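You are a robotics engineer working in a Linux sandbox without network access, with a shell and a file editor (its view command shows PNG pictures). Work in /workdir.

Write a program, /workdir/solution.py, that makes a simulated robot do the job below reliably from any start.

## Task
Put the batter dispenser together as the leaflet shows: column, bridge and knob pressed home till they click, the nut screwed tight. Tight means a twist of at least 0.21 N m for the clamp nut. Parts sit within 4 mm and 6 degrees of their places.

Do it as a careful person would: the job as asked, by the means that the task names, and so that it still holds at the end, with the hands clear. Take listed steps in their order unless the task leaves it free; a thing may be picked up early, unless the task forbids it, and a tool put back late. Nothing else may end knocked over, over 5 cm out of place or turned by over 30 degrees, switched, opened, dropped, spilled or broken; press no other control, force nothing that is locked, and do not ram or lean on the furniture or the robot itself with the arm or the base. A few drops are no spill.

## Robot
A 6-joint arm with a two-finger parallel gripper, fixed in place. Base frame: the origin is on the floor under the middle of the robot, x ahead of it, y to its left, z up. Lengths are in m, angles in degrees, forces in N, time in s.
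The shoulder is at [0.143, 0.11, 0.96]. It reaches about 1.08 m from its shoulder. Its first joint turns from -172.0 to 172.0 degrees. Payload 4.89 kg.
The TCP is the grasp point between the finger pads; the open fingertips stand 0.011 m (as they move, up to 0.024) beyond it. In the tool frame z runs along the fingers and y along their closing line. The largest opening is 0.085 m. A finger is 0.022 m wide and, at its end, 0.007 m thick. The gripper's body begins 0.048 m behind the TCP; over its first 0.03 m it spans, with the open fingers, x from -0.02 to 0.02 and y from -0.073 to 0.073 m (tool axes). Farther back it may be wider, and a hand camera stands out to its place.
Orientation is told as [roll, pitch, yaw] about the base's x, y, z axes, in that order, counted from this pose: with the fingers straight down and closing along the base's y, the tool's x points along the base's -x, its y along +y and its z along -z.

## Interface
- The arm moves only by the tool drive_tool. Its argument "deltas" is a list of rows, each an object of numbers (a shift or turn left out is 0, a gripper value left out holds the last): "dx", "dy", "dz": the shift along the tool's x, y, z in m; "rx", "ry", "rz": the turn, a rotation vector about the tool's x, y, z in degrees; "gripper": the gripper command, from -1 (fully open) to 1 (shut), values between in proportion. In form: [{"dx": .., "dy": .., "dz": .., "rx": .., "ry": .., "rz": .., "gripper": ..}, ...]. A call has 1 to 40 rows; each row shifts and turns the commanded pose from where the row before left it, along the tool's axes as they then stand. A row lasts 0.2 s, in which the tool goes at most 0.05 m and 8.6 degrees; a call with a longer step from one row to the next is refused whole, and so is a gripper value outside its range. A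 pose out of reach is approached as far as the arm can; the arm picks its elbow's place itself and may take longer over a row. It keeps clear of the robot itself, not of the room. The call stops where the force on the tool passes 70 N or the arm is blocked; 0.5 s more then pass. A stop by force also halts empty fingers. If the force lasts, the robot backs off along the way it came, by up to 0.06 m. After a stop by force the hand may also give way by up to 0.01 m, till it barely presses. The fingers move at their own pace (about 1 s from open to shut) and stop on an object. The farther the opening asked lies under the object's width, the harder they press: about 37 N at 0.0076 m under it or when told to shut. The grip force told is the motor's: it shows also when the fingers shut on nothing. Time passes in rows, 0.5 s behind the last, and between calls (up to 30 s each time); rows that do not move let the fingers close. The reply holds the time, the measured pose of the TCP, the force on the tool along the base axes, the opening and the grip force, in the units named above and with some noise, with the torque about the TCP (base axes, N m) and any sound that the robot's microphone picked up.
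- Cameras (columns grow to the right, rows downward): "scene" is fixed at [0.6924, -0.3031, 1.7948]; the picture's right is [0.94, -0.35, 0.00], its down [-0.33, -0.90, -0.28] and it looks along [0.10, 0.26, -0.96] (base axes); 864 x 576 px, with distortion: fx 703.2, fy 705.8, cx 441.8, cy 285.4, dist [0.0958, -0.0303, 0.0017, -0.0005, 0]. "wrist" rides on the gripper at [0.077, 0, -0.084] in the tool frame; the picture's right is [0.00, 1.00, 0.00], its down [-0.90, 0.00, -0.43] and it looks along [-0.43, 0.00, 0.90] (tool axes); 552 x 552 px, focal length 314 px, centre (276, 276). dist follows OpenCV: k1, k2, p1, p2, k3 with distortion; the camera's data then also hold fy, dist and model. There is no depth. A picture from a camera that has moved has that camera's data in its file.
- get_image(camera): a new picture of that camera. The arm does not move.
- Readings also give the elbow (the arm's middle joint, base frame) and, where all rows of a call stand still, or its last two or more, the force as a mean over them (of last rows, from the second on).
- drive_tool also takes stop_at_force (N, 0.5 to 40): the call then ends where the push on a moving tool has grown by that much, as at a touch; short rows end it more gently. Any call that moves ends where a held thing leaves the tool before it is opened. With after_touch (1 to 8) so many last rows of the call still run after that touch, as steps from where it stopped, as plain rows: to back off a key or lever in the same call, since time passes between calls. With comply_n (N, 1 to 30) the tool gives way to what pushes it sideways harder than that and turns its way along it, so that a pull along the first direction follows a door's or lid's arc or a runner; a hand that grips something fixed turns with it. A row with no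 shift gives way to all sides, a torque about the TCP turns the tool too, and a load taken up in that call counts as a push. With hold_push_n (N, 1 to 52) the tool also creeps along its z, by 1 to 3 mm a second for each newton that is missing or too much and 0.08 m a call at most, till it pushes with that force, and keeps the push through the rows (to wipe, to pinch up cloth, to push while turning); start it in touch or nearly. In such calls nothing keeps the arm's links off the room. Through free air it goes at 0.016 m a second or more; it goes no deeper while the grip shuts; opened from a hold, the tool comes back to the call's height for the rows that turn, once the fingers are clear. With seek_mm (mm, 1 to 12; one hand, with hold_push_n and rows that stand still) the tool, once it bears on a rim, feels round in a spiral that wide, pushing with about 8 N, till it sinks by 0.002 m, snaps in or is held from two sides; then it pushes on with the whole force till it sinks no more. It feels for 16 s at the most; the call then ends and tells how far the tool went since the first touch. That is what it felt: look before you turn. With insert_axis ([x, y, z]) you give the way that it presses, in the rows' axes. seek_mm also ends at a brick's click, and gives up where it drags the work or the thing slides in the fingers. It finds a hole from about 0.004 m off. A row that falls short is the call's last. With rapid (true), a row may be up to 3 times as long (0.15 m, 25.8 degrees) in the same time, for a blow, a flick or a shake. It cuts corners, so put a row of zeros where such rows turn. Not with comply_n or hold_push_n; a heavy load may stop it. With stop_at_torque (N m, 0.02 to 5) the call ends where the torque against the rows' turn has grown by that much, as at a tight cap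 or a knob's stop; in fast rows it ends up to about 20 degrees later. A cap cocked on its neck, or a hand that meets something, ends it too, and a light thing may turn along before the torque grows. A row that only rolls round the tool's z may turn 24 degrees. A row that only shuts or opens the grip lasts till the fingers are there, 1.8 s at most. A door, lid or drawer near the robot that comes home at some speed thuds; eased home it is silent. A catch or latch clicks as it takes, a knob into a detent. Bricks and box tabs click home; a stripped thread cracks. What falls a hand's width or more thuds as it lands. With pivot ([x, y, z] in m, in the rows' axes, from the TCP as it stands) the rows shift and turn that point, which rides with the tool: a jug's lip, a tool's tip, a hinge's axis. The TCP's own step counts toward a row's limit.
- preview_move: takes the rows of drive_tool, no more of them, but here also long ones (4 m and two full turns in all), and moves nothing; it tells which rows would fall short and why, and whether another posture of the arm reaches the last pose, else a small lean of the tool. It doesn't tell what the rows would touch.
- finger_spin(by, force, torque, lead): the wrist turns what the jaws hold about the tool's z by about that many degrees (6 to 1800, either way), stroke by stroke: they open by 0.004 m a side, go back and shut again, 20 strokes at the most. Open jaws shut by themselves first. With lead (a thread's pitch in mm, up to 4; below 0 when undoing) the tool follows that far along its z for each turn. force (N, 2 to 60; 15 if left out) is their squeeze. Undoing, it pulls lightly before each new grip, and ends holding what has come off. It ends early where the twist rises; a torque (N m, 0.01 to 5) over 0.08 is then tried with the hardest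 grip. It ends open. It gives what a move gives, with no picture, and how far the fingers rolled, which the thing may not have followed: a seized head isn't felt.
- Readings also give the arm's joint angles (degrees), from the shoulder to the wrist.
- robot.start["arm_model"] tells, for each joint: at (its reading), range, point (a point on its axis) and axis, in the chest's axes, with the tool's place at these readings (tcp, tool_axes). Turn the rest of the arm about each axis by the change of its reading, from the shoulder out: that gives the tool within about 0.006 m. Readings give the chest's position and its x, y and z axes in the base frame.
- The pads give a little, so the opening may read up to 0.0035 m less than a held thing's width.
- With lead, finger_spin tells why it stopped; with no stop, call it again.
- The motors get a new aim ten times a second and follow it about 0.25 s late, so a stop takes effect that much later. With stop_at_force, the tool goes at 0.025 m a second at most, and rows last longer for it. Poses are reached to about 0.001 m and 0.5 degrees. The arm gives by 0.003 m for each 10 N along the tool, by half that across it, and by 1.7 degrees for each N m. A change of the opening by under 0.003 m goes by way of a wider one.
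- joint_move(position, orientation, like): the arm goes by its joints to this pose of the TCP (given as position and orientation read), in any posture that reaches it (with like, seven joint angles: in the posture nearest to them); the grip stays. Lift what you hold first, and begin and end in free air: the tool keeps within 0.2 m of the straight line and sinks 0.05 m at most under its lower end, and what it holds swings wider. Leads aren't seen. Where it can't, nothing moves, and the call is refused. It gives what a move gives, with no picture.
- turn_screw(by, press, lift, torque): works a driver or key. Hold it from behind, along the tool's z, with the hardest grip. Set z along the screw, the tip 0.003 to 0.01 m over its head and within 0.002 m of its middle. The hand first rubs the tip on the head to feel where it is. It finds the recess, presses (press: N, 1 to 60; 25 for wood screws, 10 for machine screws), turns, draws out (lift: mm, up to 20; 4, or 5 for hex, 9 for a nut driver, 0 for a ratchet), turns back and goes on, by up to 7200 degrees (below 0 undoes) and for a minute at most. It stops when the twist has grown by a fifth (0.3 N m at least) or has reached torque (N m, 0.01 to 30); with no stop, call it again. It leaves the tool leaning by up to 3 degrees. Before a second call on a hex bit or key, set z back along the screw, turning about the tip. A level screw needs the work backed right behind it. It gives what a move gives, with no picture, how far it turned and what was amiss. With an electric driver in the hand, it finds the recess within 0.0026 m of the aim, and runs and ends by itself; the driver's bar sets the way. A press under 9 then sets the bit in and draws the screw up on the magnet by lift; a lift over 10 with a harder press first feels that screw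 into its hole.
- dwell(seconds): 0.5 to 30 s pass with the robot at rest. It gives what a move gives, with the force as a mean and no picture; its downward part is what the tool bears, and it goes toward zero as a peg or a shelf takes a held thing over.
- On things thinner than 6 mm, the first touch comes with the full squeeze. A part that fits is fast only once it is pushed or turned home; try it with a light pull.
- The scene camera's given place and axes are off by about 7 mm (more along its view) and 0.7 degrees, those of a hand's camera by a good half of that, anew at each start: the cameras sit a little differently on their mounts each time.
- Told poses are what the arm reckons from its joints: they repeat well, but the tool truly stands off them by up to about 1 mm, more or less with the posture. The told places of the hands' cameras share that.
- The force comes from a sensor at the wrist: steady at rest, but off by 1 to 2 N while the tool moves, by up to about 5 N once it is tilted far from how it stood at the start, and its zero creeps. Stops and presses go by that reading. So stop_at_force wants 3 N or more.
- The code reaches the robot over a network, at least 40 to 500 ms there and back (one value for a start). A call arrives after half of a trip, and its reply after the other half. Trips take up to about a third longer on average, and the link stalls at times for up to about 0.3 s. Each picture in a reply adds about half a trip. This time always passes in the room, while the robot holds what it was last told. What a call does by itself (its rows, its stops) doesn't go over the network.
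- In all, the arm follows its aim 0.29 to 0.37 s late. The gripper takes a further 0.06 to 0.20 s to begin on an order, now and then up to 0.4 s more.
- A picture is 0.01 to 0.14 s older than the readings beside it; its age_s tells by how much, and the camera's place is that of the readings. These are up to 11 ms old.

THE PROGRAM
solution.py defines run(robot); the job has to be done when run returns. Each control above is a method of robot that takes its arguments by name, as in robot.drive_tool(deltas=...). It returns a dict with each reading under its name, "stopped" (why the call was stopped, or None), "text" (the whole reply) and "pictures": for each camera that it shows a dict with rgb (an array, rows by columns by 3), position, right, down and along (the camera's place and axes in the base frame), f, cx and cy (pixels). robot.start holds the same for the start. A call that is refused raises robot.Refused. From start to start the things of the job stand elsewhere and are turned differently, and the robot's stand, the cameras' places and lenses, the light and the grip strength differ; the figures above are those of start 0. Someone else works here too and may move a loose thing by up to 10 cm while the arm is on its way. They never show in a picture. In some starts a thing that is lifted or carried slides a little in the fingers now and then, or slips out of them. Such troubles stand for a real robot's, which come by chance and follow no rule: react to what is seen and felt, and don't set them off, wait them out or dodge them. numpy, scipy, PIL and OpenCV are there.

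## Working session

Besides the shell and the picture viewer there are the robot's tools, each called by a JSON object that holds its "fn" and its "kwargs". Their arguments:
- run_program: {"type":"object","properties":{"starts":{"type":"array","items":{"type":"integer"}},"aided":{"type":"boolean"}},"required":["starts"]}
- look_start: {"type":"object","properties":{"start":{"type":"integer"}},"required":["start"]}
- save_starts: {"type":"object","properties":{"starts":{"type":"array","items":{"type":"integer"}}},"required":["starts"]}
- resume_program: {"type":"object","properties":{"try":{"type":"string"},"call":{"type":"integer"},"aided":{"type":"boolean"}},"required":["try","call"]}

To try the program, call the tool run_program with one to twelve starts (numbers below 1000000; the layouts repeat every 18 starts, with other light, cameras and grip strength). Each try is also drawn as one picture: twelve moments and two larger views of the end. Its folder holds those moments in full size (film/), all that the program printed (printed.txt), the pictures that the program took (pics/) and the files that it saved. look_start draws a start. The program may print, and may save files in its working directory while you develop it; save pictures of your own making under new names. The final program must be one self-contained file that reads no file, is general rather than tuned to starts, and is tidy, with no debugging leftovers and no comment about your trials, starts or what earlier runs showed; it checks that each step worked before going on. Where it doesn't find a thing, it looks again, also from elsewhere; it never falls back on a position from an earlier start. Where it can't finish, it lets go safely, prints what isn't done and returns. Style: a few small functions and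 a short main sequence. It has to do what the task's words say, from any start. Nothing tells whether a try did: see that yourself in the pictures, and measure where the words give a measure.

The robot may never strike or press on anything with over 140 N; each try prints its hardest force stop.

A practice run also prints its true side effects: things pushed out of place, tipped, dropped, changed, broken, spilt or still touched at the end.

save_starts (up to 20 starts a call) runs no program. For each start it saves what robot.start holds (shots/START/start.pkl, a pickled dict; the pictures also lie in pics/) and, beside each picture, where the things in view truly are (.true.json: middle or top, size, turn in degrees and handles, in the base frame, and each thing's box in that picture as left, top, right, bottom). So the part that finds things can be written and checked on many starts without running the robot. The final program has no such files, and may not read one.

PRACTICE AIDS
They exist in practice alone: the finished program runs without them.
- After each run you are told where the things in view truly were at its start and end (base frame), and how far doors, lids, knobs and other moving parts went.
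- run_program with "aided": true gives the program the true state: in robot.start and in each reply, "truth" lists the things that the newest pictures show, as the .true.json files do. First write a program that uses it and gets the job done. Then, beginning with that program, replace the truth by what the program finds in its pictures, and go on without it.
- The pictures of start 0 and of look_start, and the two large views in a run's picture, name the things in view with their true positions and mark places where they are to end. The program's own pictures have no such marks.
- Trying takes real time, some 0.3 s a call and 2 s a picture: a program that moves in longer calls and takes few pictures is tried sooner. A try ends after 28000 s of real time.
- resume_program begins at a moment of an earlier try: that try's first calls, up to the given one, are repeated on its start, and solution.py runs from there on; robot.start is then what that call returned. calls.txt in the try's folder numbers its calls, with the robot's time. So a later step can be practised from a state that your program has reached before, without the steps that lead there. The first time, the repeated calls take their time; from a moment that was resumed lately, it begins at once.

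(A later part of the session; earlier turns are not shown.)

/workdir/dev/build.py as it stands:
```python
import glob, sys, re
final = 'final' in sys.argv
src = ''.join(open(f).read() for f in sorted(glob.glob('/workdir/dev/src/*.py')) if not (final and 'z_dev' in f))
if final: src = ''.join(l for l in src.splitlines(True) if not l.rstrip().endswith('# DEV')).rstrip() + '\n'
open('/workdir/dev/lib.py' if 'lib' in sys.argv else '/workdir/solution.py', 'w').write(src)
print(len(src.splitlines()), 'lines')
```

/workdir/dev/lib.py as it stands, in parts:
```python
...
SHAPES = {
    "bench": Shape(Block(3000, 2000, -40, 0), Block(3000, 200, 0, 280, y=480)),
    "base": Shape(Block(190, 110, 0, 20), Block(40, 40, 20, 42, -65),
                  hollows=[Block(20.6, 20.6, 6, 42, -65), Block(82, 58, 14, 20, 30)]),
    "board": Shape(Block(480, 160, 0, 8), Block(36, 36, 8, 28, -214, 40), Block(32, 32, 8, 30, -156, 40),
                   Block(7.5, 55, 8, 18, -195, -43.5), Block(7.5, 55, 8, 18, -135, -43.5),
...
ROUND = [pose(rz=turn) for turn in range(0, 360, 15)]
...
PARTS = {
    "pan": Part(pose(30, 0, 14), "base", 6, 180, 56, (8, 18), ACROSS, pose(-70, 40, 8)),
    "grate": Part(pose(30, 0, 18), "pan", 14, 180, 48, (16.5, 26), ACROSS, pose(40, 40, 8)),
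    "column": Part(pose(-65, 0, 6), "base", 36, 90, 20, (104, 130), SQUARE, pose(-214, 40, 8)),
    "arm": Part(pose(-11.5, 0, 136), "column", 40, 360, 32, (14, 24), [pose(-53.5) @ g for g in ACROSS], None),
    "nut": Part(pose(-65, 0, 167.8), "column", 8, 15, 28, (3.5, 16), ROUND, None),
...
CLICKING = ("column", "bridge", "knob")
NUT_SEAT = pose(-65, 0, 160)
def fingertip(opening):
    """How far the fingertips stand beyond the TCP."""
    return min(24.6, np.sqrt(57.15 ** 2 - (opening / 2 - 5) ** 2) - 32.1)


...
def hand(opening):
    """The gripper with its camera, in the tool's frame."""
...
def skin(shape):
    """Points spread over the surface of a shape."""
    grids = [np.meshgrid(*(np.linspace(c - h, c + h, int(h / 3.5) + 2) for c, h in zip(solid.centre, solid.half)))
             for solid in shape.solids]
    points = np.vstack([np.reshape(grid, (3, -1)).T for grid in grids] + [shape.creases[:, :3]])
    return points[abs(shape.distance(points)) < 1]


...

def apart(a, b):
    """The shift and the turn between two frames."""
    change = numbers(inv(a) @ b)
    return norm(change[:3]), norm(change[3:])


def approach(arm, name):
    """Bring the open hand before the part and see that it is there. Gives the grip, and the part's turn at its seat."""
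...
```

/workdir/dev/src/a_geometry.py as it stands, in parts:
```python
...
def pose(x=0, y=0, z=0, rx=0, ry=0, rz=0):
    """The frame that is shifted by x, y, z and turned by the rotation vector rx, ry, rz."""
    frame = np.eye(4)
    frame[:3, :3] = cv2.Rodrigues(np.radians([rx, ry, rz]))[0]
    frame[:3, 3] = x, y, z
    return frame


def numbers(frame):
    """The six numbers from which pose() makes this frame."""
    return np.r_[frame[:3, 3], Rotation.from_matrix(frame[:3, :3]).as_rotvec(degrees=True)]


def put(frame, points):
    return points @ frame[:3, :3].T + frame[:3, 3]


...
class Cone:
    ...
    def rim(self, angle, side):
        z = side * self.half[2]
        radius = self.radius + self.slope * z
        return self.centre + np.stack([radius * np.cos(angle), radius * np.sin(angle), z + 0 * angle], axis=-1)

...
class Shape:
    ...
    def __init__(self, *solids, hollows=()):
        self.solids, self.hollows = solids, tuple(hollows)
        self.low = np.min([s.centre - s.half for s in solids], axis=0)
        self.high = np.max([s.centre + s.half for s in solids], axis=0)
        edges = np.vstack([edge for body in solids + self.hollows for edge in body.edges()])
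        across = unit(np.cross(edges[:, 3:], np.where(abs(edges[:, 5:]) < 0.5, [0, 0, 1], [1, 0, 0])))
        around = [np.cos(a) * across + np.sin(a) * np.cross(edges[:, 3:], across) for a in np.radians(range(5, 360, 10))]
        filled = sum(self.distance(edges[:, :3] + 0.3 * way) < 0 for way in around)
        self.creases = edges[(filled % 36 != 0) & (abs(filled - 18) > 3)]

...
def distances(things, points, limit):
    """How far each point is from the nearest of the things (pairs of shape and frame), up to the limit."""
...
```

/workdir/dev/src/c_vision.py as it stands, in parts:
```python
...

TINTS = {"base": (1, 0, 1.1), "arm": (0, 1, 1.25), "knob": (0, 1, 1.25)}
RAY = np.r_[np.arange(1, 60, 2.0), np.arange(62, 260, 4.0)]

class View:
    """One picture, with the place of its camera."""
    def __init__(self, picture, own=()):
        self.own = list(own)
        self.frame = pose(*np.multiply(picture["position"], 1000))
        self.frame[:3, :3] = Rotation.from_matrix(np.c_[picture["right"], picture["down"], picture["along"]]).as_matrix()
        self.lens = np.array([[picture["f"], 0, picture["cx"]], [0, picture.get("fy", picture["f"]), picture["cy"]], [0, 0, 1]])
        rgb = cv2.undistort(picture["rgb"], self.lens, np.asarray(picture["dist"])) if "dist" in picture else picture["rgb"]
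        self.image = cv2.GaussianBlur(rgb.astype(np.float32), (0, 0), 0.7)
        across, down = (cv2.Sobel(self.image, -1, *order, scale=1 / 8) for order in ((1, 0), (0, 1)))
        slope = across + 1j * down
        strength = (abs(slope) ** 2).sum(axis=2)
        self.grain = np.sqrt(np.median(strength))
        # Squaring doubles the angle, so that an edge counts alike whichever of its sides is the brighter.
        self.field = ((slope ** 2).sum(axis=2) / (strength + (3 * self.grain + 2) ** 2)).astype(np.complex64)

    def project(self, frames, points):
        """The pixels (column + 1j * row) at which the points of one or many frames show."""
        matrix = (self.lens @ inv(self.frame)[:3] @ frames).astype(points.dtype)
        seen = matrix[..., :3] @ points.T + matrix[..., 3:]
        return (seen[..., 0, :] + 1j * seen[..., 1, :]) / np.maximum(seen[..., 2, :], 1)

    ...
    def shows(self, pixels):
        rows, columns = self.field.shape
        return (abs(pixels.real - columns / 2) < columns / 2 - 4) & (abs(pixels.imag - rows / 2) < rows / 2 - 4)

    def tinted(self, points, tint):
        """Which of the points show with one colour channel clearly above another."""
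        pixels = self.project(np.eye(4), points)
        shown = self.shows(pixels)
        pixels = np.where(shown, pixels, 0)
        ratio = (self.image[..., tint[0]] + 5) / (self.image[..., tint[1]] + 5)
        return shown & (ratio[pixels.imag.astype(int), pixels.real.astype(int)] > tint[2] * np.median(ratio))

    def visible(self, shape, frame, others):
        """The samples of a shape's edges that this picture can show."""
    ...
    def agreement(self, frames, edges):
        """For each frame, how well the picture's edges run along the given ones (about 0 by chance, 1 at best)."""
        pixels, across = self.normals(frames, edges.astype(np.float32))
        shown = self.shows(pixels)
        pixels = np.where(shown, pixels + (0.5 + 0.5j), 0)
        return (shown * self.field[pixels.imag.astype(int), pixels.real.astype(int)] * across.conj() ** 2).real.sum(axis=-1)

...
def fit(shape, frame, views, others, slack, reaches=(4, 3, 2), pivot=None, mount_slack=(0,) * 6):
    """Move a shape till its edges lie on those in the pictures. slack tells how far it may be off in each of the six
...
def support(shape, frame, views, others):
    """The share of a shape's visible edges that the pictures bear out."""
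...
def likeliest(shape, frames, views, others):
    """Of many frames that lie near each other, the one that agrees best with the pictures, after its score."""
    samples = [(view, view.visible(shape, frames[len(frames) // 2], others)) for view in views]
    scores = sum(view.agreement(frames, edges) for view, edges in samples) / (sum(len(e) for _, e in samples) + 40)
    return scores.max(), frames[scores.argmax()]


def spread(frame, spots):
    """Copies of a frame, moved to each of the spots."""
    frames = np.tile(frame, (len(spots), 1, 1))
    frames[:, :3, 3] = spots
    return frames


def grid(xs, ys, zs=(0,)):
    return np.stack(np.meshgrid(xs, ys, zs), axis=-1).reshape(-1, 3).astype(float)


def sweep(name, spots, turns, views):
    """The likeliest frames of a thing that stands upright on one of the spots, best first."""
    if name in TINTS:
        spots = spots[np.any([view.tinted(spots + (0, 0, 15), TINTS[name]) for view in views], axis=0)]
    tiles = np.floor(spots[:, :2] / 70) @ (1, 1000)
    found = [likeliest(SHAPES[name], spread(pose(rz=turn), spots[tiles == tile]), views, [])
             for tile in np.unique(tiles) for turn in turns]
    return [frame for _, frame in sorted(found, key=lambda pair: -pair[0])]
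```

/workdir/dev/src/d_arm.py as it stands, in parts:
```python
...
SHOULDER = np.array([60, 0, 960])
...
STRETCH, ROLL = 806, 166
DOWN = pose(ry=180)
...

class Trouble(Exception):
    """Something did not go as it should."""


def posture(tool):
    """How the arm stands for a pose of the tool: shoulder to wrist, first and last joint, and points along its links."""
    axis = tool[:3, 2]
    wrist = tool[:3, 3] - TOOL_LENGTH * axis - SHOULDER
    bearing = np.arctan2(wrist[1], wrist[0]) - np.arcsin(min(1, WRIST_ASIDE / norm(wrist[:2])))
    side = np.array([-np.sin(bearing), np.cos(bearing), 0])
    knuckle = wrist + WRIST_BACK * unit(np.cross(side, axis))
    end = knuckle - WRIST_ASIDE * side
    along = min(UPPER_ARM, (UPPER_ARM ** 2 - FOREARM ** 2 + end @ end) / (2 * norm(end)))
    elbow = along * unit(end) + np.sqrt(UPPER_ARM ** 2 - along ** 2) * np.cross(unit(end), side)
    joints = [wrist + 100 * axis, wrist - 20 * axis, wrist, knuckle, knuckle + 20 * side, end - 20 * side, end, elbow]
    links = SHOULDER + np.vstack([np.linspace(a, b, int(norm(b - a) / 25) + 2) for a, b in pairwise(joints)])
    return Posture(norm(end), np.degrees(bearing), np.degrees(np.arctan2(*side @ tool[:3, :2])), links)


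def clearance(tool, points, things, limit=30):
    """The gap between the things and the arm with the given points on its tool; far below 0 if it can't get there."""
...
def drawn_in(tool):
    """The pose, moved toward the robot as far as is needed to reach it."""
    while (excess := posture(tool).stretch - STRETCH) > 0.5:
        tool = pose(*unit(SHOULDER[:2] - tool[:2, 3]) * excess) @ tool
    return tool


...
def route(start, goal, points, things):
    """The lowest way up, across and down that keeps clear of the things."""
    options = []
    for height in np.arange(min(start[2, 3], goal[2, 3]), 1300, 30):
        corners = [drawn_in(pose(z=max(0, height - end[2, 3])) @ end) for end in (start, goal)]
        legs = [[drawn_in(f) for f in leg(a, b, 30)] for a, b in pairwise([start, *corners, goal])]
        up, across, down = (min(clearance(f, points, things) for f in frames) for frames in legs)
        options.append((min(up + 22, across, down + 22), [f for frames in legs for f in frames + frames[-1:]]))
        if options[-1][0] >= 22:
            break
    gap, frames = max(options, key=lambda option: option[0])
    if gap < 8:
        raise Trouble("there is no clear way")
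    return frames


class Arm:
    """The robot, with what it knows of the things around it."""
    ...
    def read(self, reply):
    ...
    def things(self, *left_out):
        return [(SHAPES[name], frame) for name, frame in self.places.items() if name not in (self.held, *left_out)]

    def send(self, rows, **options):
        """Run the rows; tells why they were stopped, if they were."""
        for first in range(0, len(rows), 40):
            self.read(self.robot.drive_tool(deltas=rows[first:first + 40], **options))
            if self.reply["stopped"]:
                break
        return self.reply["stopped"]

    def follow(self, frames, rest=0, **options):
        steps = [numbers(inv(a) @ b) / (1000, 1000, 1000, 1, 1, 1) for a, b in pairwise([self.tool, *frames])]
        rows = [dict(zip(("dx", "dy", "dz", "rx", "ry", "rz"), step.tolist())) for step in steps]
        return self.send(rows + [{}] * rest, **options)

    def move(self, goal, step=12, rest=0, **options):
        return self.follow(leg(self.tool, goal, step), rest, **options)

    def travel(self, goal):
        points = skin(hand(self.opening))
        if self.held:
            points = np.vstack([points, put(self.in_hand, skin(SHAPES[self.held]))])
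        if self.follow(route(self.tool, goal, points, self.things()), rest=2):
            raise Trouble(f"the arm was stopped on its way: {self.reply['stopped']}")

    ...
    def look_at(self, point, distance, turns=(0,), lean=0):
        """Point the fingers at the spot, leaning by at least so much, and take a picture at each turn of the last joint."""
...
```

```bash
cd /workdir; cp -r dev/src dev/src_v1; python - <<'E'
import re
def sub(f,a,b):
    s=open(f).read(); assert s.count(a)==1,(f,a,s.count(a)); open(f,'w').write(s.replace(a,b))
sub('dev/src/a_geometry.py','''def put(frame, points):''','''def apart(a, b):
    """The shift and the turn between two frames."""
    change = numbers(inv(a) @ b)
    return norm(change[:3]), norm(change[3:])


def put(frame, points):''')
sub('dev/src/a_geometry.py','''        edges = np.vstack([edge for body''','''        self.middle = (self.low + self.high) / 2
        edges = np.vstack([edge for body''')
sub('dev/src/c_vision.py','''TINTS = {"base": (1, 0, 1.1), "arm": (0, 1, 1.25), "knob": (0, 1, 1.25)}
''','''GREY, RED, MINT = ((-0.2, -0.25), (0.2, 0.25)), ((0.22, -0.3), (3, 0.5)), ((-2, -0.4), (-0.1, 0.3))
TINTS = {"base": MINT, "arm": RED, "knob": RED}
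''')
sub('dev/src/c_vision.py','''        """Which of the points show with one colour channel clearly above another."""
        pixels = self.project(np.eye(4), points)
        shown = self.shows(pixels)
        pixels = np.where(shown, pixels, 0)
        ratio = (self.image[..., tint[0]] + 5) / (self.image[..., tint[1]] + 5)
        return shown & (ratio[pixels.imag.astype(int), pixels.real.astype(int)] > tint[2] * np.median(ratio))
''','''        """Which of the points show with red and blue, each against green, within the tint's bounds."""
        pixels = self.project(np.eye(4), points)
        shown = self.shows(pixels)
        pixels = np.where(shown, pixels, 0)
        hues = self.hues[pixels.imag.astype(int), pixels.real.astype(int)]
        return shown & ((hues > tint[0]) & (hues < tint[1])).all(axis=1)
''')
sub('dev/src/c_vision.py','''        across, down = (cv2.Sobel''','''        hues = np.log((self.image[..., ::2] + 5) / (self.image[..., 1:2] + 5))
        self.hues = hues - np.median(hues[self.image[..., 1] > self.image[..., 1].mean()], axis=0)
        across, down = (cv2.Sobel''')
s=open('dev/src/c_vision.py').read()
s=s[:s.index('def sweep(')]+'''def sweep(name, rests, spots, views):
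    """The likeliest frames of a thing that lies in one of the given ways on one of the spots, best first."""
    spots = spots[np.any([view.tinted(spots + (0, 0, 12), TINTS.get(name, GREY)) for view in views], axis=0)]
    tiles = np.floor(spots[:, :2] / 70) @ (1, 1000)
    found = [likeliest(SHAPES[name], spread(rest, spots[tiles == tile] + rest[:3, 3]), views, [])
             for tile in np.unique(tiles) for rest in rests]
    return [frame for _, frame in sorted(found, key=lambda pair: -pair[0])]


'''
open('dev/src/c_vision.py','w').write(s)
sub('dev/src/d_arm.py','''            if self.reply["stopped"]:
                break
''','''            if self.held and (self.opening < PARTS[self.held].width - 3.5 or "left the tool" in str(self.reply["stopped"])):
                name, self.held = self.held, None
                self.places[name] = self.tool @ self.in_hand
                raise Lost(f"the {name} slipped out of the fingers")
            if self.reply["stopped"]:
                break
''')
sub('dev/src/d_arm.py','''def posture(tool):''','''class Lost(Trouble):
    """A part is not where it was."""


def posture(tool):''')
sub('dev/src/d_arm.py','''options.append((min(up + 22, across, down + 22),''','''options.append((min(up + 28, across, down + 28),''')
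sub('dev/src/d_arm.py','''if options[-1][0] >= 22:''','''if options[-1][0] >= 28:''')
E
cat > dev/src/e_find.py <<'E'
# ---------------------------------------------------------------- finding the things

BENCH_HEIGHT = 740
AS_EXPECTED, BORNE_OUT = 0.3, 0.4
FLAT, FREE = (4, 4, 0.2, 0, 0, 3), (6, 6, 8, 10, 10, 5)


def tilt(frame):
    return np.degrees(np.arccos(np.clip(frame[2, 2], -1, 1)))


def centre(name, frame):
    """A level frame at the middle of the thing."""
    return pose(*put(frame, SHAPES[name].middle))


def resting(name, attitude, step):
    """The frames of a thing that lies in the given way with its middle over the origin, at each turn that differs."""
    foot = put(attitude, skin(SHAPES[name]))[:, 2].min()
    rest = pose(*-put(attitude, SHAPES[name].middle)[:2], -foot) @ attitude
    symmetry = PARTS[name].symmetry if name in PARTS and abs(attitude[2, 2]) > 0.99 else 360
    return [pose(rz=turn) @ rest for turn in range(0, symmetry if symmetry > 15 else 1, step)]


def recognise(arm, name, guesses, views, needed=BORNE_OUT):
    """Fit the guesses to the pictures, and note the best as the thing's place if the pictures bear it out."""
    shape, others, options = SHAPES[name], arm.things(name), [(0, None)]
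    for guess in guesses:
        free = name == "arm" or tilt(guess) > 2
        frame = fit(shape, guess, views, others, FREE if free else FLAT, (9, 6, 4, 3, 2) if free else (4, 3, 2), centre(name, guess))[0]
        options.append((support(shape, frame, views, others), frame))
    score, frame = max(options, key=lambda option: option[0])
    dev_seen(arm, name, frame, score, views)  # DEV
    if score > needed:
        arm.places[name] = frame
    return score > needed


def confirm(arm, name, views, radius=9):
    """See whether the thing is within a small shift and turn of its known place, and note just where."""
    frame = arm.places[name]
    pivot, shifts = centre(name, frame), grid(*[np.arange(-radius, radius + 1, 1.0)] * 2)
    turned = [pivot @ pose(rz=turn) @ inv(pivot) @ frame for turn in (-6, -4, -2, 0, 2, 4, 6)]
    frames = np.vstack([spread(f, f[:3, 3] + shifts) for f in turned])
    return recognise(arm, name, [likeliest(SHAPES[name], frames, views, arm.things(name))[1]], views, AS_EXPECTED)


def ground(arm, name):
    """The spots on the bench, the board and the base where a thing could lie."""
    spots = put(arm.places["board"], grid(np.arange(-480, 430, 2.5), np.arange(-140, 370, 2.5)))
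    for under, top in (("board", 8), ("base", 20)):
        over = (abs(put(inv(arm.places[under]), spots)) < SHAPES[under].high)[:, :2].all(axis=1)
        spots[over & (name != under), 2] += top
    return spots[distances(arm.things(name, "bench", "board", "base"), spots + (0, 0, 9), 6) >= 6]


def search(arm, name, views):
    """Find a thing in the pictures: where it was last, or else anywhere on and around the board."""
    if name in arm.places and confirm(arm, name, views):
        return True
    arm.places.pop(name, None)
    guesses = sweep(name, resting(name, pose(), 6), ground(arm, name), views)[:5]
    if name == "arm":
        tilts = [pose(z=12, rx=rx, ry=ry) for rx, ry in product((-16, 0, 16), (-9, 0, 9))]
        guesses += [guess @ pose(rz=turn) @ tipped for guess in guesses[:2] for turn in (0, 180) for tipped in tilts]
    return recognise(arm, name, guesses, views)


def survey(arm, needed, views=()):
    """Look over the board and find the parts that are still loose; look from elsewhere till the needed ones are found."""
    names = sorted(set(PARTS) - set(arm.built), key=lambda name: (name not in arm.places, name))
    for turn, aside in ((0, 0), (80, 120), (-80, -50)):
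        spots = put(arm.places["board"], np.array([(-260, aside, 0), (0, aside - 30, 0), (250, aside - 40, 0)]))
        views = [*views, *(view for spot in spots for view in arm.look_at(spot, 230, [turn]))]
        dev_survey(arm, views)  # DEV
        names = [name for name in names if not search(arm, name, views)]
        if not set(names) & set(needed):
            return
        views = []
    raise Failure(f"the {' and the '.join(names)} can't be found")


def find_base(arm):
    """Find the base in the scene camera's picture, moving the arm out of the way if need be."""
    spots = grid(np.arange(-300, 1200, 4), np.arange(-1000, 1000, 4), [BENCH_HEIGHT])
    picture = arm.robot.start["pictures"]["scene"]
    for swing in (30, -60, 0):
        views = [View(picture)]
        if recognise(arm, "base", sweep("base", resting("base", pose(), 5), spots, views)[:6], views):
            return
        arm.travel(pose(rz=swing) @ drawn_in(pose(z=max(0, 1200 - arm.tool[2, 3])) @ arm.tool))
        picture = arm.robot.get_image(camera="scene")["pictures"]["scene"]
    raise Failure("the base can't be found")


def set_board(arm, board):
    arm.places.update(bench=board, board=board)
    arm.places.update({name: board @ part.home for name, part in PARTS.items() if part.home is not None})


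def calibrate(arm):
    """Look at the base from several sides, to learn its place and how the hand camera sits on its mount."""
    set_board(arm, arm.places["base"] @ pose(y=-175))
    views = arm.look_at(arm.places["base"][:3, 3], 250)
    confirm(arm, "base", views, radius=36)
    base = arm.places["base"]
    set_board(arm, base @ pose(y=-175))
    middle = put(base, np.array([0, 0, 20]))
    views += arm.look_at(middle, 130, lean=35) + arm.look_at(middle, 85, (-135, -45, 45, 135))
    dev_calibration(arm, views)  # DEV
    for reaches in ((30, 22, 16, 11, 7, 5), (4, 3, 2)):
        base, shift = fit(SHAPES["base"], base, views, arm.things("base"), (10, 10, 10, 0, 0, 2), reaches,
                          mount_slack=(4, 4, 4, 0.4, 0.4, 0.4))
        arm.mount = arm.mount @ shift
        for view in views:
            view.frame = view.frame @ shift
    dev_note("mount", numbers(arm.mount) * (1, 1, 1, 10, 10, 10), numbers(base))  # DEV
    set_board(arm, base @ pose(y=-175))
    if not recognise(arm, "base", [base], views) or not confirm(arm, "board", views, radius=30):
        raise Failure("the hand camera doesn't show the base and the draining board")
    set_board(arm, arm.places["board"])
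    return views


E
python - <<'E'
f='/workdir/dev/src/d_arm.py'; s=open(f).read()
s=s.replace('''class Trouble(Exception):
    """Something did not go as it should."""
''','''class Failure(Exception):
    """The job can't be finished."""


class Trouble(Failure):
    """A step did not go as it should; it may be tried again."""
''')
open(f,'w').write(s)
E
cat > dev/src/f_plan.py <<'E'
# ---------------------------------------------------------------- choosing a grip

BACK, LIFT, HOVER, SLACK = 70, 32, 26, 14
LEANS = (0, 7, 14, 21, 28, 35, 42, 48)


def grasp(grip, width, band, lean):
    """The tool's frame for a grip, leaning about the closing line, with no corner of a fingertip below the band."""
    inset = min(13, (band[1] - band[0]) / 2)
    height = band[0] + inset * np.cos(np.radians(lean)) + 11 * abs(np.sin(np.radians(lean)))
    return grip @ pose(z=height, ry=lean) @ DOWN @ pose(z=inset - fingertip(width))


def room(tool, width, rise, own, others):
    """How much room the hand has to come to a grip on the thing `own`, and to rise from there; below 0 if none."""
    shut, wide = skin(hand(width)), skin(hand(width + SLACK))
    if tool[2, 2] > -0.5 or abs(posture(tool).roll) > ROLL or posture(pose(z=rise + 5) @ tool).stretch > STRETCH:
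        return -1
    checks = [(tool @ pose(z=-back), wide, [own] + others) for back in (0, BACK + 5, 25, 50)]
    checks += [(pose(z=up) @ tool, shut, others) for up in (0, rise / 2, rise)]
    if any(clearance(*check, limit=2) < 0.7 for check in checks):
        return -1
    return clearance(tool @ pose(z=-12), wide, others, limit=12)


def seats(arm, name):
    """The frames in which the part sits right: in line with the part that guides it, and turned as the base is."""
    part, base = PARTS[name], arm.places["base"]
    seat = base @ part.seat
    if part.guide != "base":
        joint = PARTS["column" if part.guide == "column" else name].seat[:3, 3]
        seat[:2, 3] += (put(arm.places[part.guide] @ inv(PARTS[part.guide].seat), joint) - put(base, joint))[:2]
    return [seat @ pose(rz=turn) for turn in range(0, 360, part.symmetry)]


def spare_places(arm, name):
    """Frames in which the part can stand on the clear bench beside the base, those nearest to the robot first."""
    spots = put(arm.places["board"], grid((-215, -170, 170, 230), (170, 230, 290)))
    for spot in sorted(spots, key=lambda spot: norm(spot - SHOULDER)):
        for rest in resting(name, pose(), 30):
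            frame = pose(*spot) @ rest
            if distances(arm.things(name, "bench"), put(frame, skin(SHAPES[name])), 25).min() >= 25:
                yield frame


def best_grip(arm, name, start, goals, rise):
    """The grip with the least lean that has room both at the start and at one of the goals; None if there is none."""
    part, shape, others = PARTS[name], SHAPES[name], arm.things(name)
    options, at_goal = [], {}
    for lean in LEANS:
        for grip, side in product(part.grips, {lean, -lean}):
            tool = grasp(grip, part.width, part.band, side)
            here = room(start @ tool, part.width, LIFT, (shape, start), others)
            for goal in goals if here > 0 else ():
                key = tuple(np.round(goal @ tool, 2).ravel())
                if key not in at_goal:
                    at_goal[key] = room(goal @ tool, part.width, rise, (shape, goal), others)
                if at_goal[key] > 0:
                    rolls = abs(posture(start @ tool).roll) + abs(posture(goal @ tool).roll)
                    options.append((min(here, 9) + min(at_goal[key], 9) - lean / 7 - rolls / 400, tool))
        if options and max(option[0] for option in options) > 16.5 - lean / 7:
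            break
    return max(options, key=lambda option: option[0], default=(0, None))[1]


def plan(arm, name):
    """A grip that takes the part to its seat. Failing that, a grip and a spare place from which it can be taken there."""
    start, goals, rise = arm.places[name], seats(arm, name), PARTS[name].entry + HOVER
    if (tool := best_grip(arm, name, start, goals, rise)) is not None:
        return tool, None
    for spare in spare_places(arm, name):
        if best_grip(arm, name, spare, goals, rise) is not None and (tool := best_grip(arm, name, start, [spare], HOVER)) is not None:
            return tool, spare
    raise Failure(f"there is no way to grip the {name}")


def within_reach(arm, goals, rise):
    """The one of the goals to which the held part is best taken as it sits in the fingers; None if there is none."""
    width, shape, others = PARTS[arm.held].width, SHAPES[arm.held], arm.things()
    options = [(min(room(tool, width, rise, (shape, goal), others), 9) - abs(posture(tool).roll) / 400, goal)
               for goal in goals for tool in [goal @ inv(arm.in_hand)]]
    gap, goal = max(options, key=lambda option: option[0], default=(-1, None))
    return goal if gap > -1 else None


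E
cat > dev/src/g_job.py <<'E'
# ---------------------------------------------------------------- taking and placing

SEATED = 3.5


def approach(arm, name):
    """Bring the open hand before the part and see that it is there. Gives what plan() gives."""
    arm.grip(PARTS[name].width + SLACK)
    for _ in range(4):
        expected = arm.places[name]
        tool, spare = plan(arm, name)
        if not search(arm, name, [arm.look(expected @ tool @ pose(z=-BACK))]):
            raise Lost(f"the {name} isn't where it was seen")
        if max(apart(expected, arm.places[name])) < 5 or PARTS[name].grips is ROUND and apart(expected, arm.places[name])[0] < 5:
            return tool, spare
    raise Lost(f"the {name} shows at another place each time")


def pick(arm, name):
    """Grip the part and lift it. Gives the spare place to take it to, if it can't go straight to its seat."""
    tool, spare = approach(arm, name)
    goal = arm.places[name] @ tool
    for back, step in ((BACK - 8, 4), (8, 5), (0, 2)):
        if arm.move(goal @ pose(z=-back), step, stop_at_force=5):
            raise Lost(f"the fingers met something on their way to the {name}")
    arm.grip(0)
    dev_note("grip", name, arm.opening, arm.reply["grip_force"], numbers(inv(goal) @ arm.tool), 'lean', tilt(goal @ DOWN))  # DEV
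    if abs(arm.opening - PARTS[name].width) > 3:
        raise Lost(f"the fingers missed the {name}")
    arm.held, arm.in_hand = name, inv(tool)
    if arm.move(pose(z=LIFT) @ arm.tool, 6):
        raise Trouble(f"the {name} didn't come up")
    return spare


def check_grip(arm, view):
    """See how the held part sits in the fingers. Tells whether it has slid."""
    shape, others, expected = SHAPES[arm.held], arm.things(), arm.tool @ arm.in_hand
    pads = arm.tool @ pose(z=fingertip(arm.opening) - 8)
    shifts = grid(np.arange(-4, 4.1), [0]) @ pads[:3, :3].T + grid([0], [0], np.arange(-32, 3))[:, None]
    pitched = [pads @ pose(ry=pitch) @ inv(pads) @ expected for pitch in np.arange(-30, 31, 1.5)]
    slides = np.vstack([spread(frame, frame[:3, 3] + shifts.reshape(-1, 3)) for frame in pitched])
    slid = slides[view.agreement(slides, view.visible(shape, expected, others)).argmax()]
    frames = [fit(shape, frame, [view], others, (1, 0.6, 0.3, 0.4, 1, 0.4), pivot=pads)[0] for frame in (expected, slid)]
    scores = [support(shape, frame, [view], others) for frame in frames]
    frame = frames[scores[1] > scores[0] + 0.08]
    dev_held(arm, frame, pads, scores, view, frames)  # DEV
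    arm.in_hand = inv(arm.tool) @ frame
    return max(apart(expected, frame)) > 5


def check_stand(arm, view, guide):
    """See where the base and the guiding part stand. Tells whether they have been moved."""
    base = arm.places["base"]
    if not confirm(arm, "base", [view]) and not search(arm, "base", [view]):
        arm.places["base"] = base
    moved = max(apart(base, arm.places["base"])) > 4
    shift = arm.places["base"] @ inv(base) if moved else pose()
    arm.places["base"] = base
    arm.places.update({name: shift @ arm.places[name] for name in arm.built})
    frame = fit(SHAPES[guide], arm.places[guide], [view], arm.things(guide), (1.5, 1.5, 0, 0, 0, 0))[0]
    score = support(SHAPES[guide], frame, [view], arm.things(guide))
    dev_guide(arm, guide, frame, score, view)  # DEV
    if score > AS_EXPECTED:
        arm.places[guide] = frame
    return moved


def lower(arm, seat, entry):
    """Lower the held part onto its seat, feeling for the way in where it bears on a rim. Tells whether it got there."""
    def down():
        return (arm.tool @ arm.in_hand - seat)[2, 3] < SEATED

    clicks = arm.clicks
    for height, step in ((entry + HOVER - 6, 3), (entry + 4, 4), (-4, 2)):
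        if arm.move(pose(z=height) @ seat @ inv(arm.in_hand), step, stop_at_force=4):
            break
    dev_touch(arm, "touch", seat)  # DEV
    for _ in range(2):
        if not down():
            check_grip(arm, arm.look())
        if not down() or arm.held in CLICKING and arm.clicks <= clicks:
            arm.move(pose(z=(seat - arm.tool @ arm.in_hand)[2, 3] - 6) @ arm.tool, 1.5, stop_at_force=9)
            dev_touch(arm, "push", seat)  # DEV
        if down():
            return True
        arm.send([{}] * 5, hold_push_n=10, seek_mm=4, insert_axis=(-arm.tool[2, :3]).tolist())
        dev_touch(arm, "seek", seat)  # DEV
    return down()


def let_go(arm, width):
    if arm.held:
        arm.places[arm.held], arm.held = arm.tool @ arm.in_hand, None
    arm.grip(width + SLACK)
    arm.move(drawn_in(arm.tool @ pose(z=-BACK)), 8, rest=2)


def set_down(arm, spare=None):
    """Stand the held part on the bench: at the given spare place, or at any other that can be reached."""
    name = arm.held
    for frame in [spare] * (spare is not None) + list(spare_places(arm, name)):
        if within_reach(arm, [frame], HOVER) is not None:
            check_grip(arm, arm.look(pose(z=HOVER) @ frame @ inv(arm.in_hand)))
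            arm.move(pose(z=-6) @ frame @ inv(arm.in_hand), 3, stop_at_force=4)
            dev_touch(arm, "set down", frame)  # DEV
            let_go(arm, PARTS[name].width)
            arm.places[name] = frame
            return
    raise Failure(f"there is no place to set the {name} down")


def place(arm, name):
    """Put the held part on its seat and let go."""
    part = PARTS[name]
    for _ in range(4):
        if (seat := within_reach(arm, seats(arm, name), part.entry + HOVER - 8)) is None:
            break
        view = arm.look(drawn_in(pose(z=part.entry + HOVER) @ seat @ inv(arm.in_hand)))
        slid = check_grip(arm, view)
        view.own.append((SHAPES[name], arm.tool @ arm.in_hand))
        if check_stand(arm, view, part.guide) or slid:
            continue
        seat = min(seats(arm, name), key=lambda frame: apart(frame, seat)[1])
        if lower(arm, seat, part.entry):
            let_go(arm, part.width)
            arm.places[name] = seat
            return
        arm.move(pose(z=part.entry + HOVER + (seat - arm.tool @ arm.in_hand)[2, 3]) @ arm.tool, 4)
    raise Trouble(f"the {name} doesn't go onto its seat")


def sits(arm, name):
    """Whether the part was last seen on its seat."""
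    shift, turn = min((apart(seat, arm.places[name]) for seat in seats(arm, name)), key=lambda pair: pair[1])
    return shift < 3.5 and (turn < 3.5 or PARTS[name].grips is ROUND and tilt(arm.places[name]) < 3.5)


def install(arm, name):
    """Bring a part to its seat, from wherever it lies or has fallen."""
    for _ in range(7):
        try:
            if name not in arm.places:
                survey(arm, [name])
            if not sits(arm, name):
                spare = pick(arm, name)
                place(arm, name) if spare is None else set_down(arm, spare)
                if not search(arm, name, [arm.look()]):
                    continue
            if sits(arm, name):
                arm.built.append(name)
                return
        except Trouble as trouble:
            print(f"Trying again: {trouble}.")
            dev_note("TROUBLE", trouble)  # DEV
            set_down(arm) if arm.held else let_go(arm, PARTS[name].width)
            if isinstance(trouble, Lost):
                arm.places.pop(name, None)
    raise Failure(f"the {name} can't be brought to its seat")


# ---------------------------------------------------------------- screwing and pressing

TIGHT = 0.27
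STROKE = 112


def twist(arm, nut):
    """The torque about the nut's axis with which the hand turns it clockwise."""
    arm.send([{}] * 3)
    return arm.reply["moment"][2] + np.cross((arm.tool - nut)[:3, 3] / 1000, arm.reply["wrist_force"])[2]


def stroke(arm, nut):
    """The poses of the tool for one stroke round the nut, as upright as the arm's reach allows."""
    width, others = PARTS["nut"].width, arm.things("nut")
    for lean, middle in product(LEANS, sorted(ROUND, key=lambda grip: abs(posture(nut @ grip @ DOWN).roll))):
        tool = grasp(middle, width, (5.5, 18), lean)
        frames = [nut @ pose(rz=turn) @ tool for turn in np.linspace(STROKE / 2, -STROKE / 2, 15)]
        if all(room(frame, width, 8, (SHAPES["nut"], nut), others) > 0 for frame in frames[::7] + frames[3::8]):
            return frames
    raise Failure("the arm can't turn the nut")


def tighten(arm, nut):
    """Turn the nut on in small steps with the hardest grip. Tells whether it became tight."""
    free, step = twist(arm, nut), nut @ pose(rz=-3) @ inv(nut)
    arm.grip(0)
    for _ in range(14):
        arm.follow([step @ arm.tool])
        torque = twist(arm, nut) - free
        dev_nut(arm, torque, nut)  # DEV
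        if torque > TIGHT:
            break
    arm.grip(PARTS["nut"].width + 8)
    return torque > TIGHT


def screw(arm):
    """Run the nut down stroke by stroke, and tighten it."""
    width, nut = PARTS["nut"].width, arm.places["base"] @ NUT_SEAT
    nut[:2, 3] = arm.places["nut"][:2, 3]
    frames = stroke(arm, nut)
    dev_note("stroke lean", tilt(frames[0] @ DOWN))  # DEV
    arm.travel(frames[0] @ pose(z=-40))
    arm.move(frames[0], 4, stop_at_force=5)
    tight, tries = False, 0
    for count in range(30):
        arm.grip(width - 4.5)
        dev_touch(arm, f"shut {count}", nut)  # DEV
        stopped = arm.follow(frames[1:], stop_at_torque=0.1)
        dev_touch(arm, "turned", nut)  # DEV
        arm.grip(width + 8)
        arm.follow(frames[min(range(15), key=lambda i: apart(frames[i], arm.tool)[1])::-1])
        if stopped and (tight := tighten(arm, nut)):
            break
        if stopped:
            arm.move(frames[0])
            tries += 1  # DEV
            if tries > 2 and count > 20: break  # DEV
    let_go(arm, width)
    arm.places["nut"] = nut
    dev_note("SCREWED", tight, count, dev_yaw(arm))  # DEV


def press(arm, name):
    """Press on the top of a part with the shut fingertips, to make it click home."""
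    spot = arm.places[name] @ {"column": pose(z=170), "bridge": pose(-30, 0, 19), "knob": pose(z=30)}[name]
    own, others = (SHAPES[name], pose(z=-3) @ arm.places[name]), arm.things(name)
    arm.grip(0)
    for lean, grip in product(LEANS, sorted(ROUND, key=lambda grip: abs(posture(spot @ grip @ DOWN).roll))):
        tool = spot @ grip @ pose(ry=lean) @ DOWN @ pose(x=11 if lean else 0, z=-fingertip(0))
        if room(pose(z=1) @ tool, 0, 15, own, others) > 5:
            arm.travel(pose(z=15) @ tool)
            arm.move(pose(z=-7) @ tool, 1, stop_at_force=12)
            dev_touch(arm, "press " + name, spot)  # DEV
            arm.move(pose(z=15) @ tool, 2)
            return


def press_home(arm):
    """Press on the parts that click till as many have been heard to click home as are in place."""
    names = [name for name in CLICKING if name in arm.built]
    for name in names * 2 + names[:1]:
        if arm.clicks < len(names):
            press(arm, name)
    if arm.clicks < len(names):
        print("A click is missing.")
        arm.clicks = len(names)


def run(robot):
    arm = Arm(robot)
    try:
        find_base(arm)
        survey(arm, PARTS, calibrate(arm))
        for name in PARTS:
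            install(arm, name)
            if name == "nut":
                screw(arm)
            press_home(arm)
    except Failure as failure:
        print(f"Not done: {failure}.")
        dev_failure(arm)  # DEV
    arm.travel(drawn_in(pose(z=60) @ arm.tool @ pose(z=-100)))


E
cat > dev/src/z_dev.py <<'E'
import pickle, time, traceback
np.set_printoptions(suppress=True, precision=1, linewidth=170, floatmode="fixed")
DEV = dict(pics=[], log=[], truth={}, t0=time.process_time(), arm=None, calls=0, text=[], grip=0, nut=[])
NAMES = {'drip pan': 'pan', 'drip grate': 'grate', 'ring arm': 'arm', 'batter hopper': 'hopper', 'plunger rod': 'rod', 'return spring': 'spring',
         'stand column': 'column', 'clamp nut': 'nut', 'guide bridge': 'bridge', 'plunger knob': 'knob', 'draining board': 'board'}
MIDDLE = {'hopper': (18, 0, 53.5)}
def dev_note(*a):
    clock = DEV['arm'].reply['clock'] if DEV['arm'] else 0
    text = f"[{clock:.0f} #{DEV['calls']} p{len(DEV['pics']) - 1}] " + ' '.join(str(round(float(x), 2) if isinstance(x, float) else x) for x in a)
    DEV['text'].append(text)
    if a[0] in ('TROUBLE', 'SCREWED', 'SLID'): print(text[:120])
    if a[0] == 'grip': DEV['grip'] = a[3]
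def dev_truth(r):
    for t in r.get('truth') or []:
        if t['name'] in NAMES:
            k = NAMES[t['name']]; old = DEV['truth'].get(k); DEV['truth'][k] = t
            if old and DEV['arm'] and norm(np.subtract(old['centre'], t['centre'])) > 0.006 and k != DEV['arm'].held and k not in DEV.get('handled', ()):
                dev_note('TRUTH MOVED', k, (np.array(t['centre']) - old['centre']) * 1000, 'tilt', t['tilt'])
def dev_reply(arm):
    DEV['arm'] = arm
    if arm.held: DEV['handled'] = (arm.held,)
    if arm.reply.get('heard'): dev_note('HEARD', arm.reply['heard'], '->', arm.clicks)
    s = arm.reply['stopped']
    if s and 'as was asked' not in s: dev_note('STOP', s[:100])
def dev_error(name, frame):
    t = DEV['truth'].get(name)
    if t is None or frame is None: return ''
    mid = np.array(MIDDLE.get(name, SHAPES[name].middle))
    return f"err {put(frame, mid) - np.array(t['centre']) * 1000} tilt {tilt(frame):.0f}/{t['tilt']}"
def dev_log(kind, arm, name, frame, views, **more):
    DEV['log'].append(dict(kind=kind, name=name, frame=frame, pics=[getattr(v, 'index', -1) for v in views], places=dict(arm.places), held=arm.held, built=list(arm.built),
                           in_hand=arm.in_hand, mount=arm.mount, tool=arm.tool, truth=dict(DEV['truth']), call=DEV['calls'], **more))
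def dev_seen(arm, name, frame, score, views):
    dev_log('seen', arm, name, frame, views, score=score)
    last = arm.places.get(name)
    dev_note('seen', name, float(score), '' if frame is None or last is None else numbers(inv(last) @ frame), dev_error(name, frame))
def dev_survey(arm, views): dev_log('survey', arm, None, None, views)
def dev_calibration(arm, views): dev_log('calibration', arm, None, None, views)
def dev_held(arm, frame, pads, scores, view, frames):
    dev_log('held', arm, arm.held, frame, [view], score=max(scores), frames=frames, scores=scores)
    change = numbers(inv(pads) @ frame @ inv(arm.tool @ arm.in_hand) @ pads)
    dev_note('SLID' if abs(change).max() > 5 else 'held', arm.held, *map(float, scores), change, dev_error(arm.held, frame))
def dev_guide(arm, name, frame, score, view):
    dev_log('guide', arm, name, frame, [view], score=score)
    dev_note('guide', name, float(score), numbers(inv(arm.places[name]) @ frame)[:2], dev_error(name, frame))
def dev_touch(arm, tag, seat):
    at = arm.tool @ arm.in_hand if arm.held else arm.tool
    dev_note(tag, arm.held or '', (at - seat)[:3, 3], 'F', np.array(arm.reply['wrist_force']), 'M', np.array(arm.reply['moment']) * 100, 'o', arm.opening, 'stop' if arm.reply['stopped'] else '')
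def dev_yaw(arm):
    arm.look(); T = DEV['truth']
    return f"grip {DEV['grip']} torques {DEV['nut'][-9:]}"
def dev_nut(arm, torque, nut):
    DEV['nut'].append(round(100 * torque)); T = DEV['truth']
    if T: arm.look()
    dev_note('tighten', float(torque), 'roll', float(posture(arm.tool).roll), 'F', np.array(arm.reply['wrist_force']), *[f"{k} {T[k]['yaw']:.0f}" for k in ('nut', 'arm', 'pan') if k in T])
def dev_failure(arm):
    dev_log('failure', arm, None, None, [])
def dev_verdict(arm):
    arm.robot.get_image(camera='scene'); T = DEV['truth']
    if 'column' not in T or 'pan' not in T: return
    base = pose(*np.array(T['column']['centre'][:2]) * 1000, 740, rz=numbers(arm.places['base'])[5]) @ pose(65); out = []
    for k, p in PARTS.items():
        if k in T:
            d = put(inv(base), np.array(T[k]['centre']) * 1000) - put(NUT_SEAT if k == 'nut' else p.seat, np.array(MIDDLE.get(k, SHAPES[k].middle)))
            y = (T[k]['yaw'] - numbers(base)[5] + p.symmetry / 2) % p.symmetry - p.symmetry / 2 if p.symmetry > 15 else 0
            out.append(f"{k} {norm(d):.1f}/{y:.0f}/{T[k]['tilt']}")
    print('END', ' '.join(out))
_look = Arm.look
def look(self, tool=None):
    v = _look(self, tool); v.index = len(DEV['pics']) - 1
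    return v
Arm.look = look
class Spy:
    def __init__(s, robot): s.robot = robot; s.start = robot.start; s.Refused = robot.Refused; dev_truth(robot.start)
    def __getattr__(s, k):
        def call(**a):
            r = getattr(s.robot, k)(**a); DEV['calls'] += 1; dev_truth(r)
            if k == 'get_image':
                p = dict(r['pictures'][a['camera']]); p['rgb'] = cv2.imencode('.png', p['rgb'])[1]
                DEV['pics'].append(dict(p, tool=DEV['arm'].tool, opening=DEV['arm'].opening, truth=r.get('truth')))
            return r
        return call
_run = run
def run(robot):
    try:
        _run(Spy(robot)); dev_verdict(DEV['arm'])
    except Exception: print(traceback.format_exc()[-600:])
    print('clicks', DEV['arm'].clicks, 'cpu', round(time.process_time() - DEV['t0']), 'clock', DEV['arm'].reply['clock'])
    open('log.txt', 'w').write('\n'.join(DEV['text']) + '\n')
    pickle.dump(dict(pics=DEV['pics'], log=DEV['log']), open('log.pkl', 'wb'))
E
python dev/build.py lib; cat tmp/b1.py | head -20
```

```text
1088 lines
import sys; sys.path.insert(0,'/workdir/dev')
from t import *
class R: pass
for n in range(18):
    r=R(); r.start=pickle.load(open(f'shots/{n}/start.pkl','rb'))
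    T={NAMES[t['name']]:t for f in ('scene','wrist') for t in json.load(open(f'shots/{n}/pics/000_{f}.true.json'))['things'] if t['name'] in NAMES}
    a=Arm(r); B=pose(*np.array(T['grate']['centre'][:2])*1000,740,0,0,-45)@pose(-40,135)
    t0=time.time(); find_base(a); print(n,numbers(inv(B)@a.places['base']),round(time.time()-t0,1))
```

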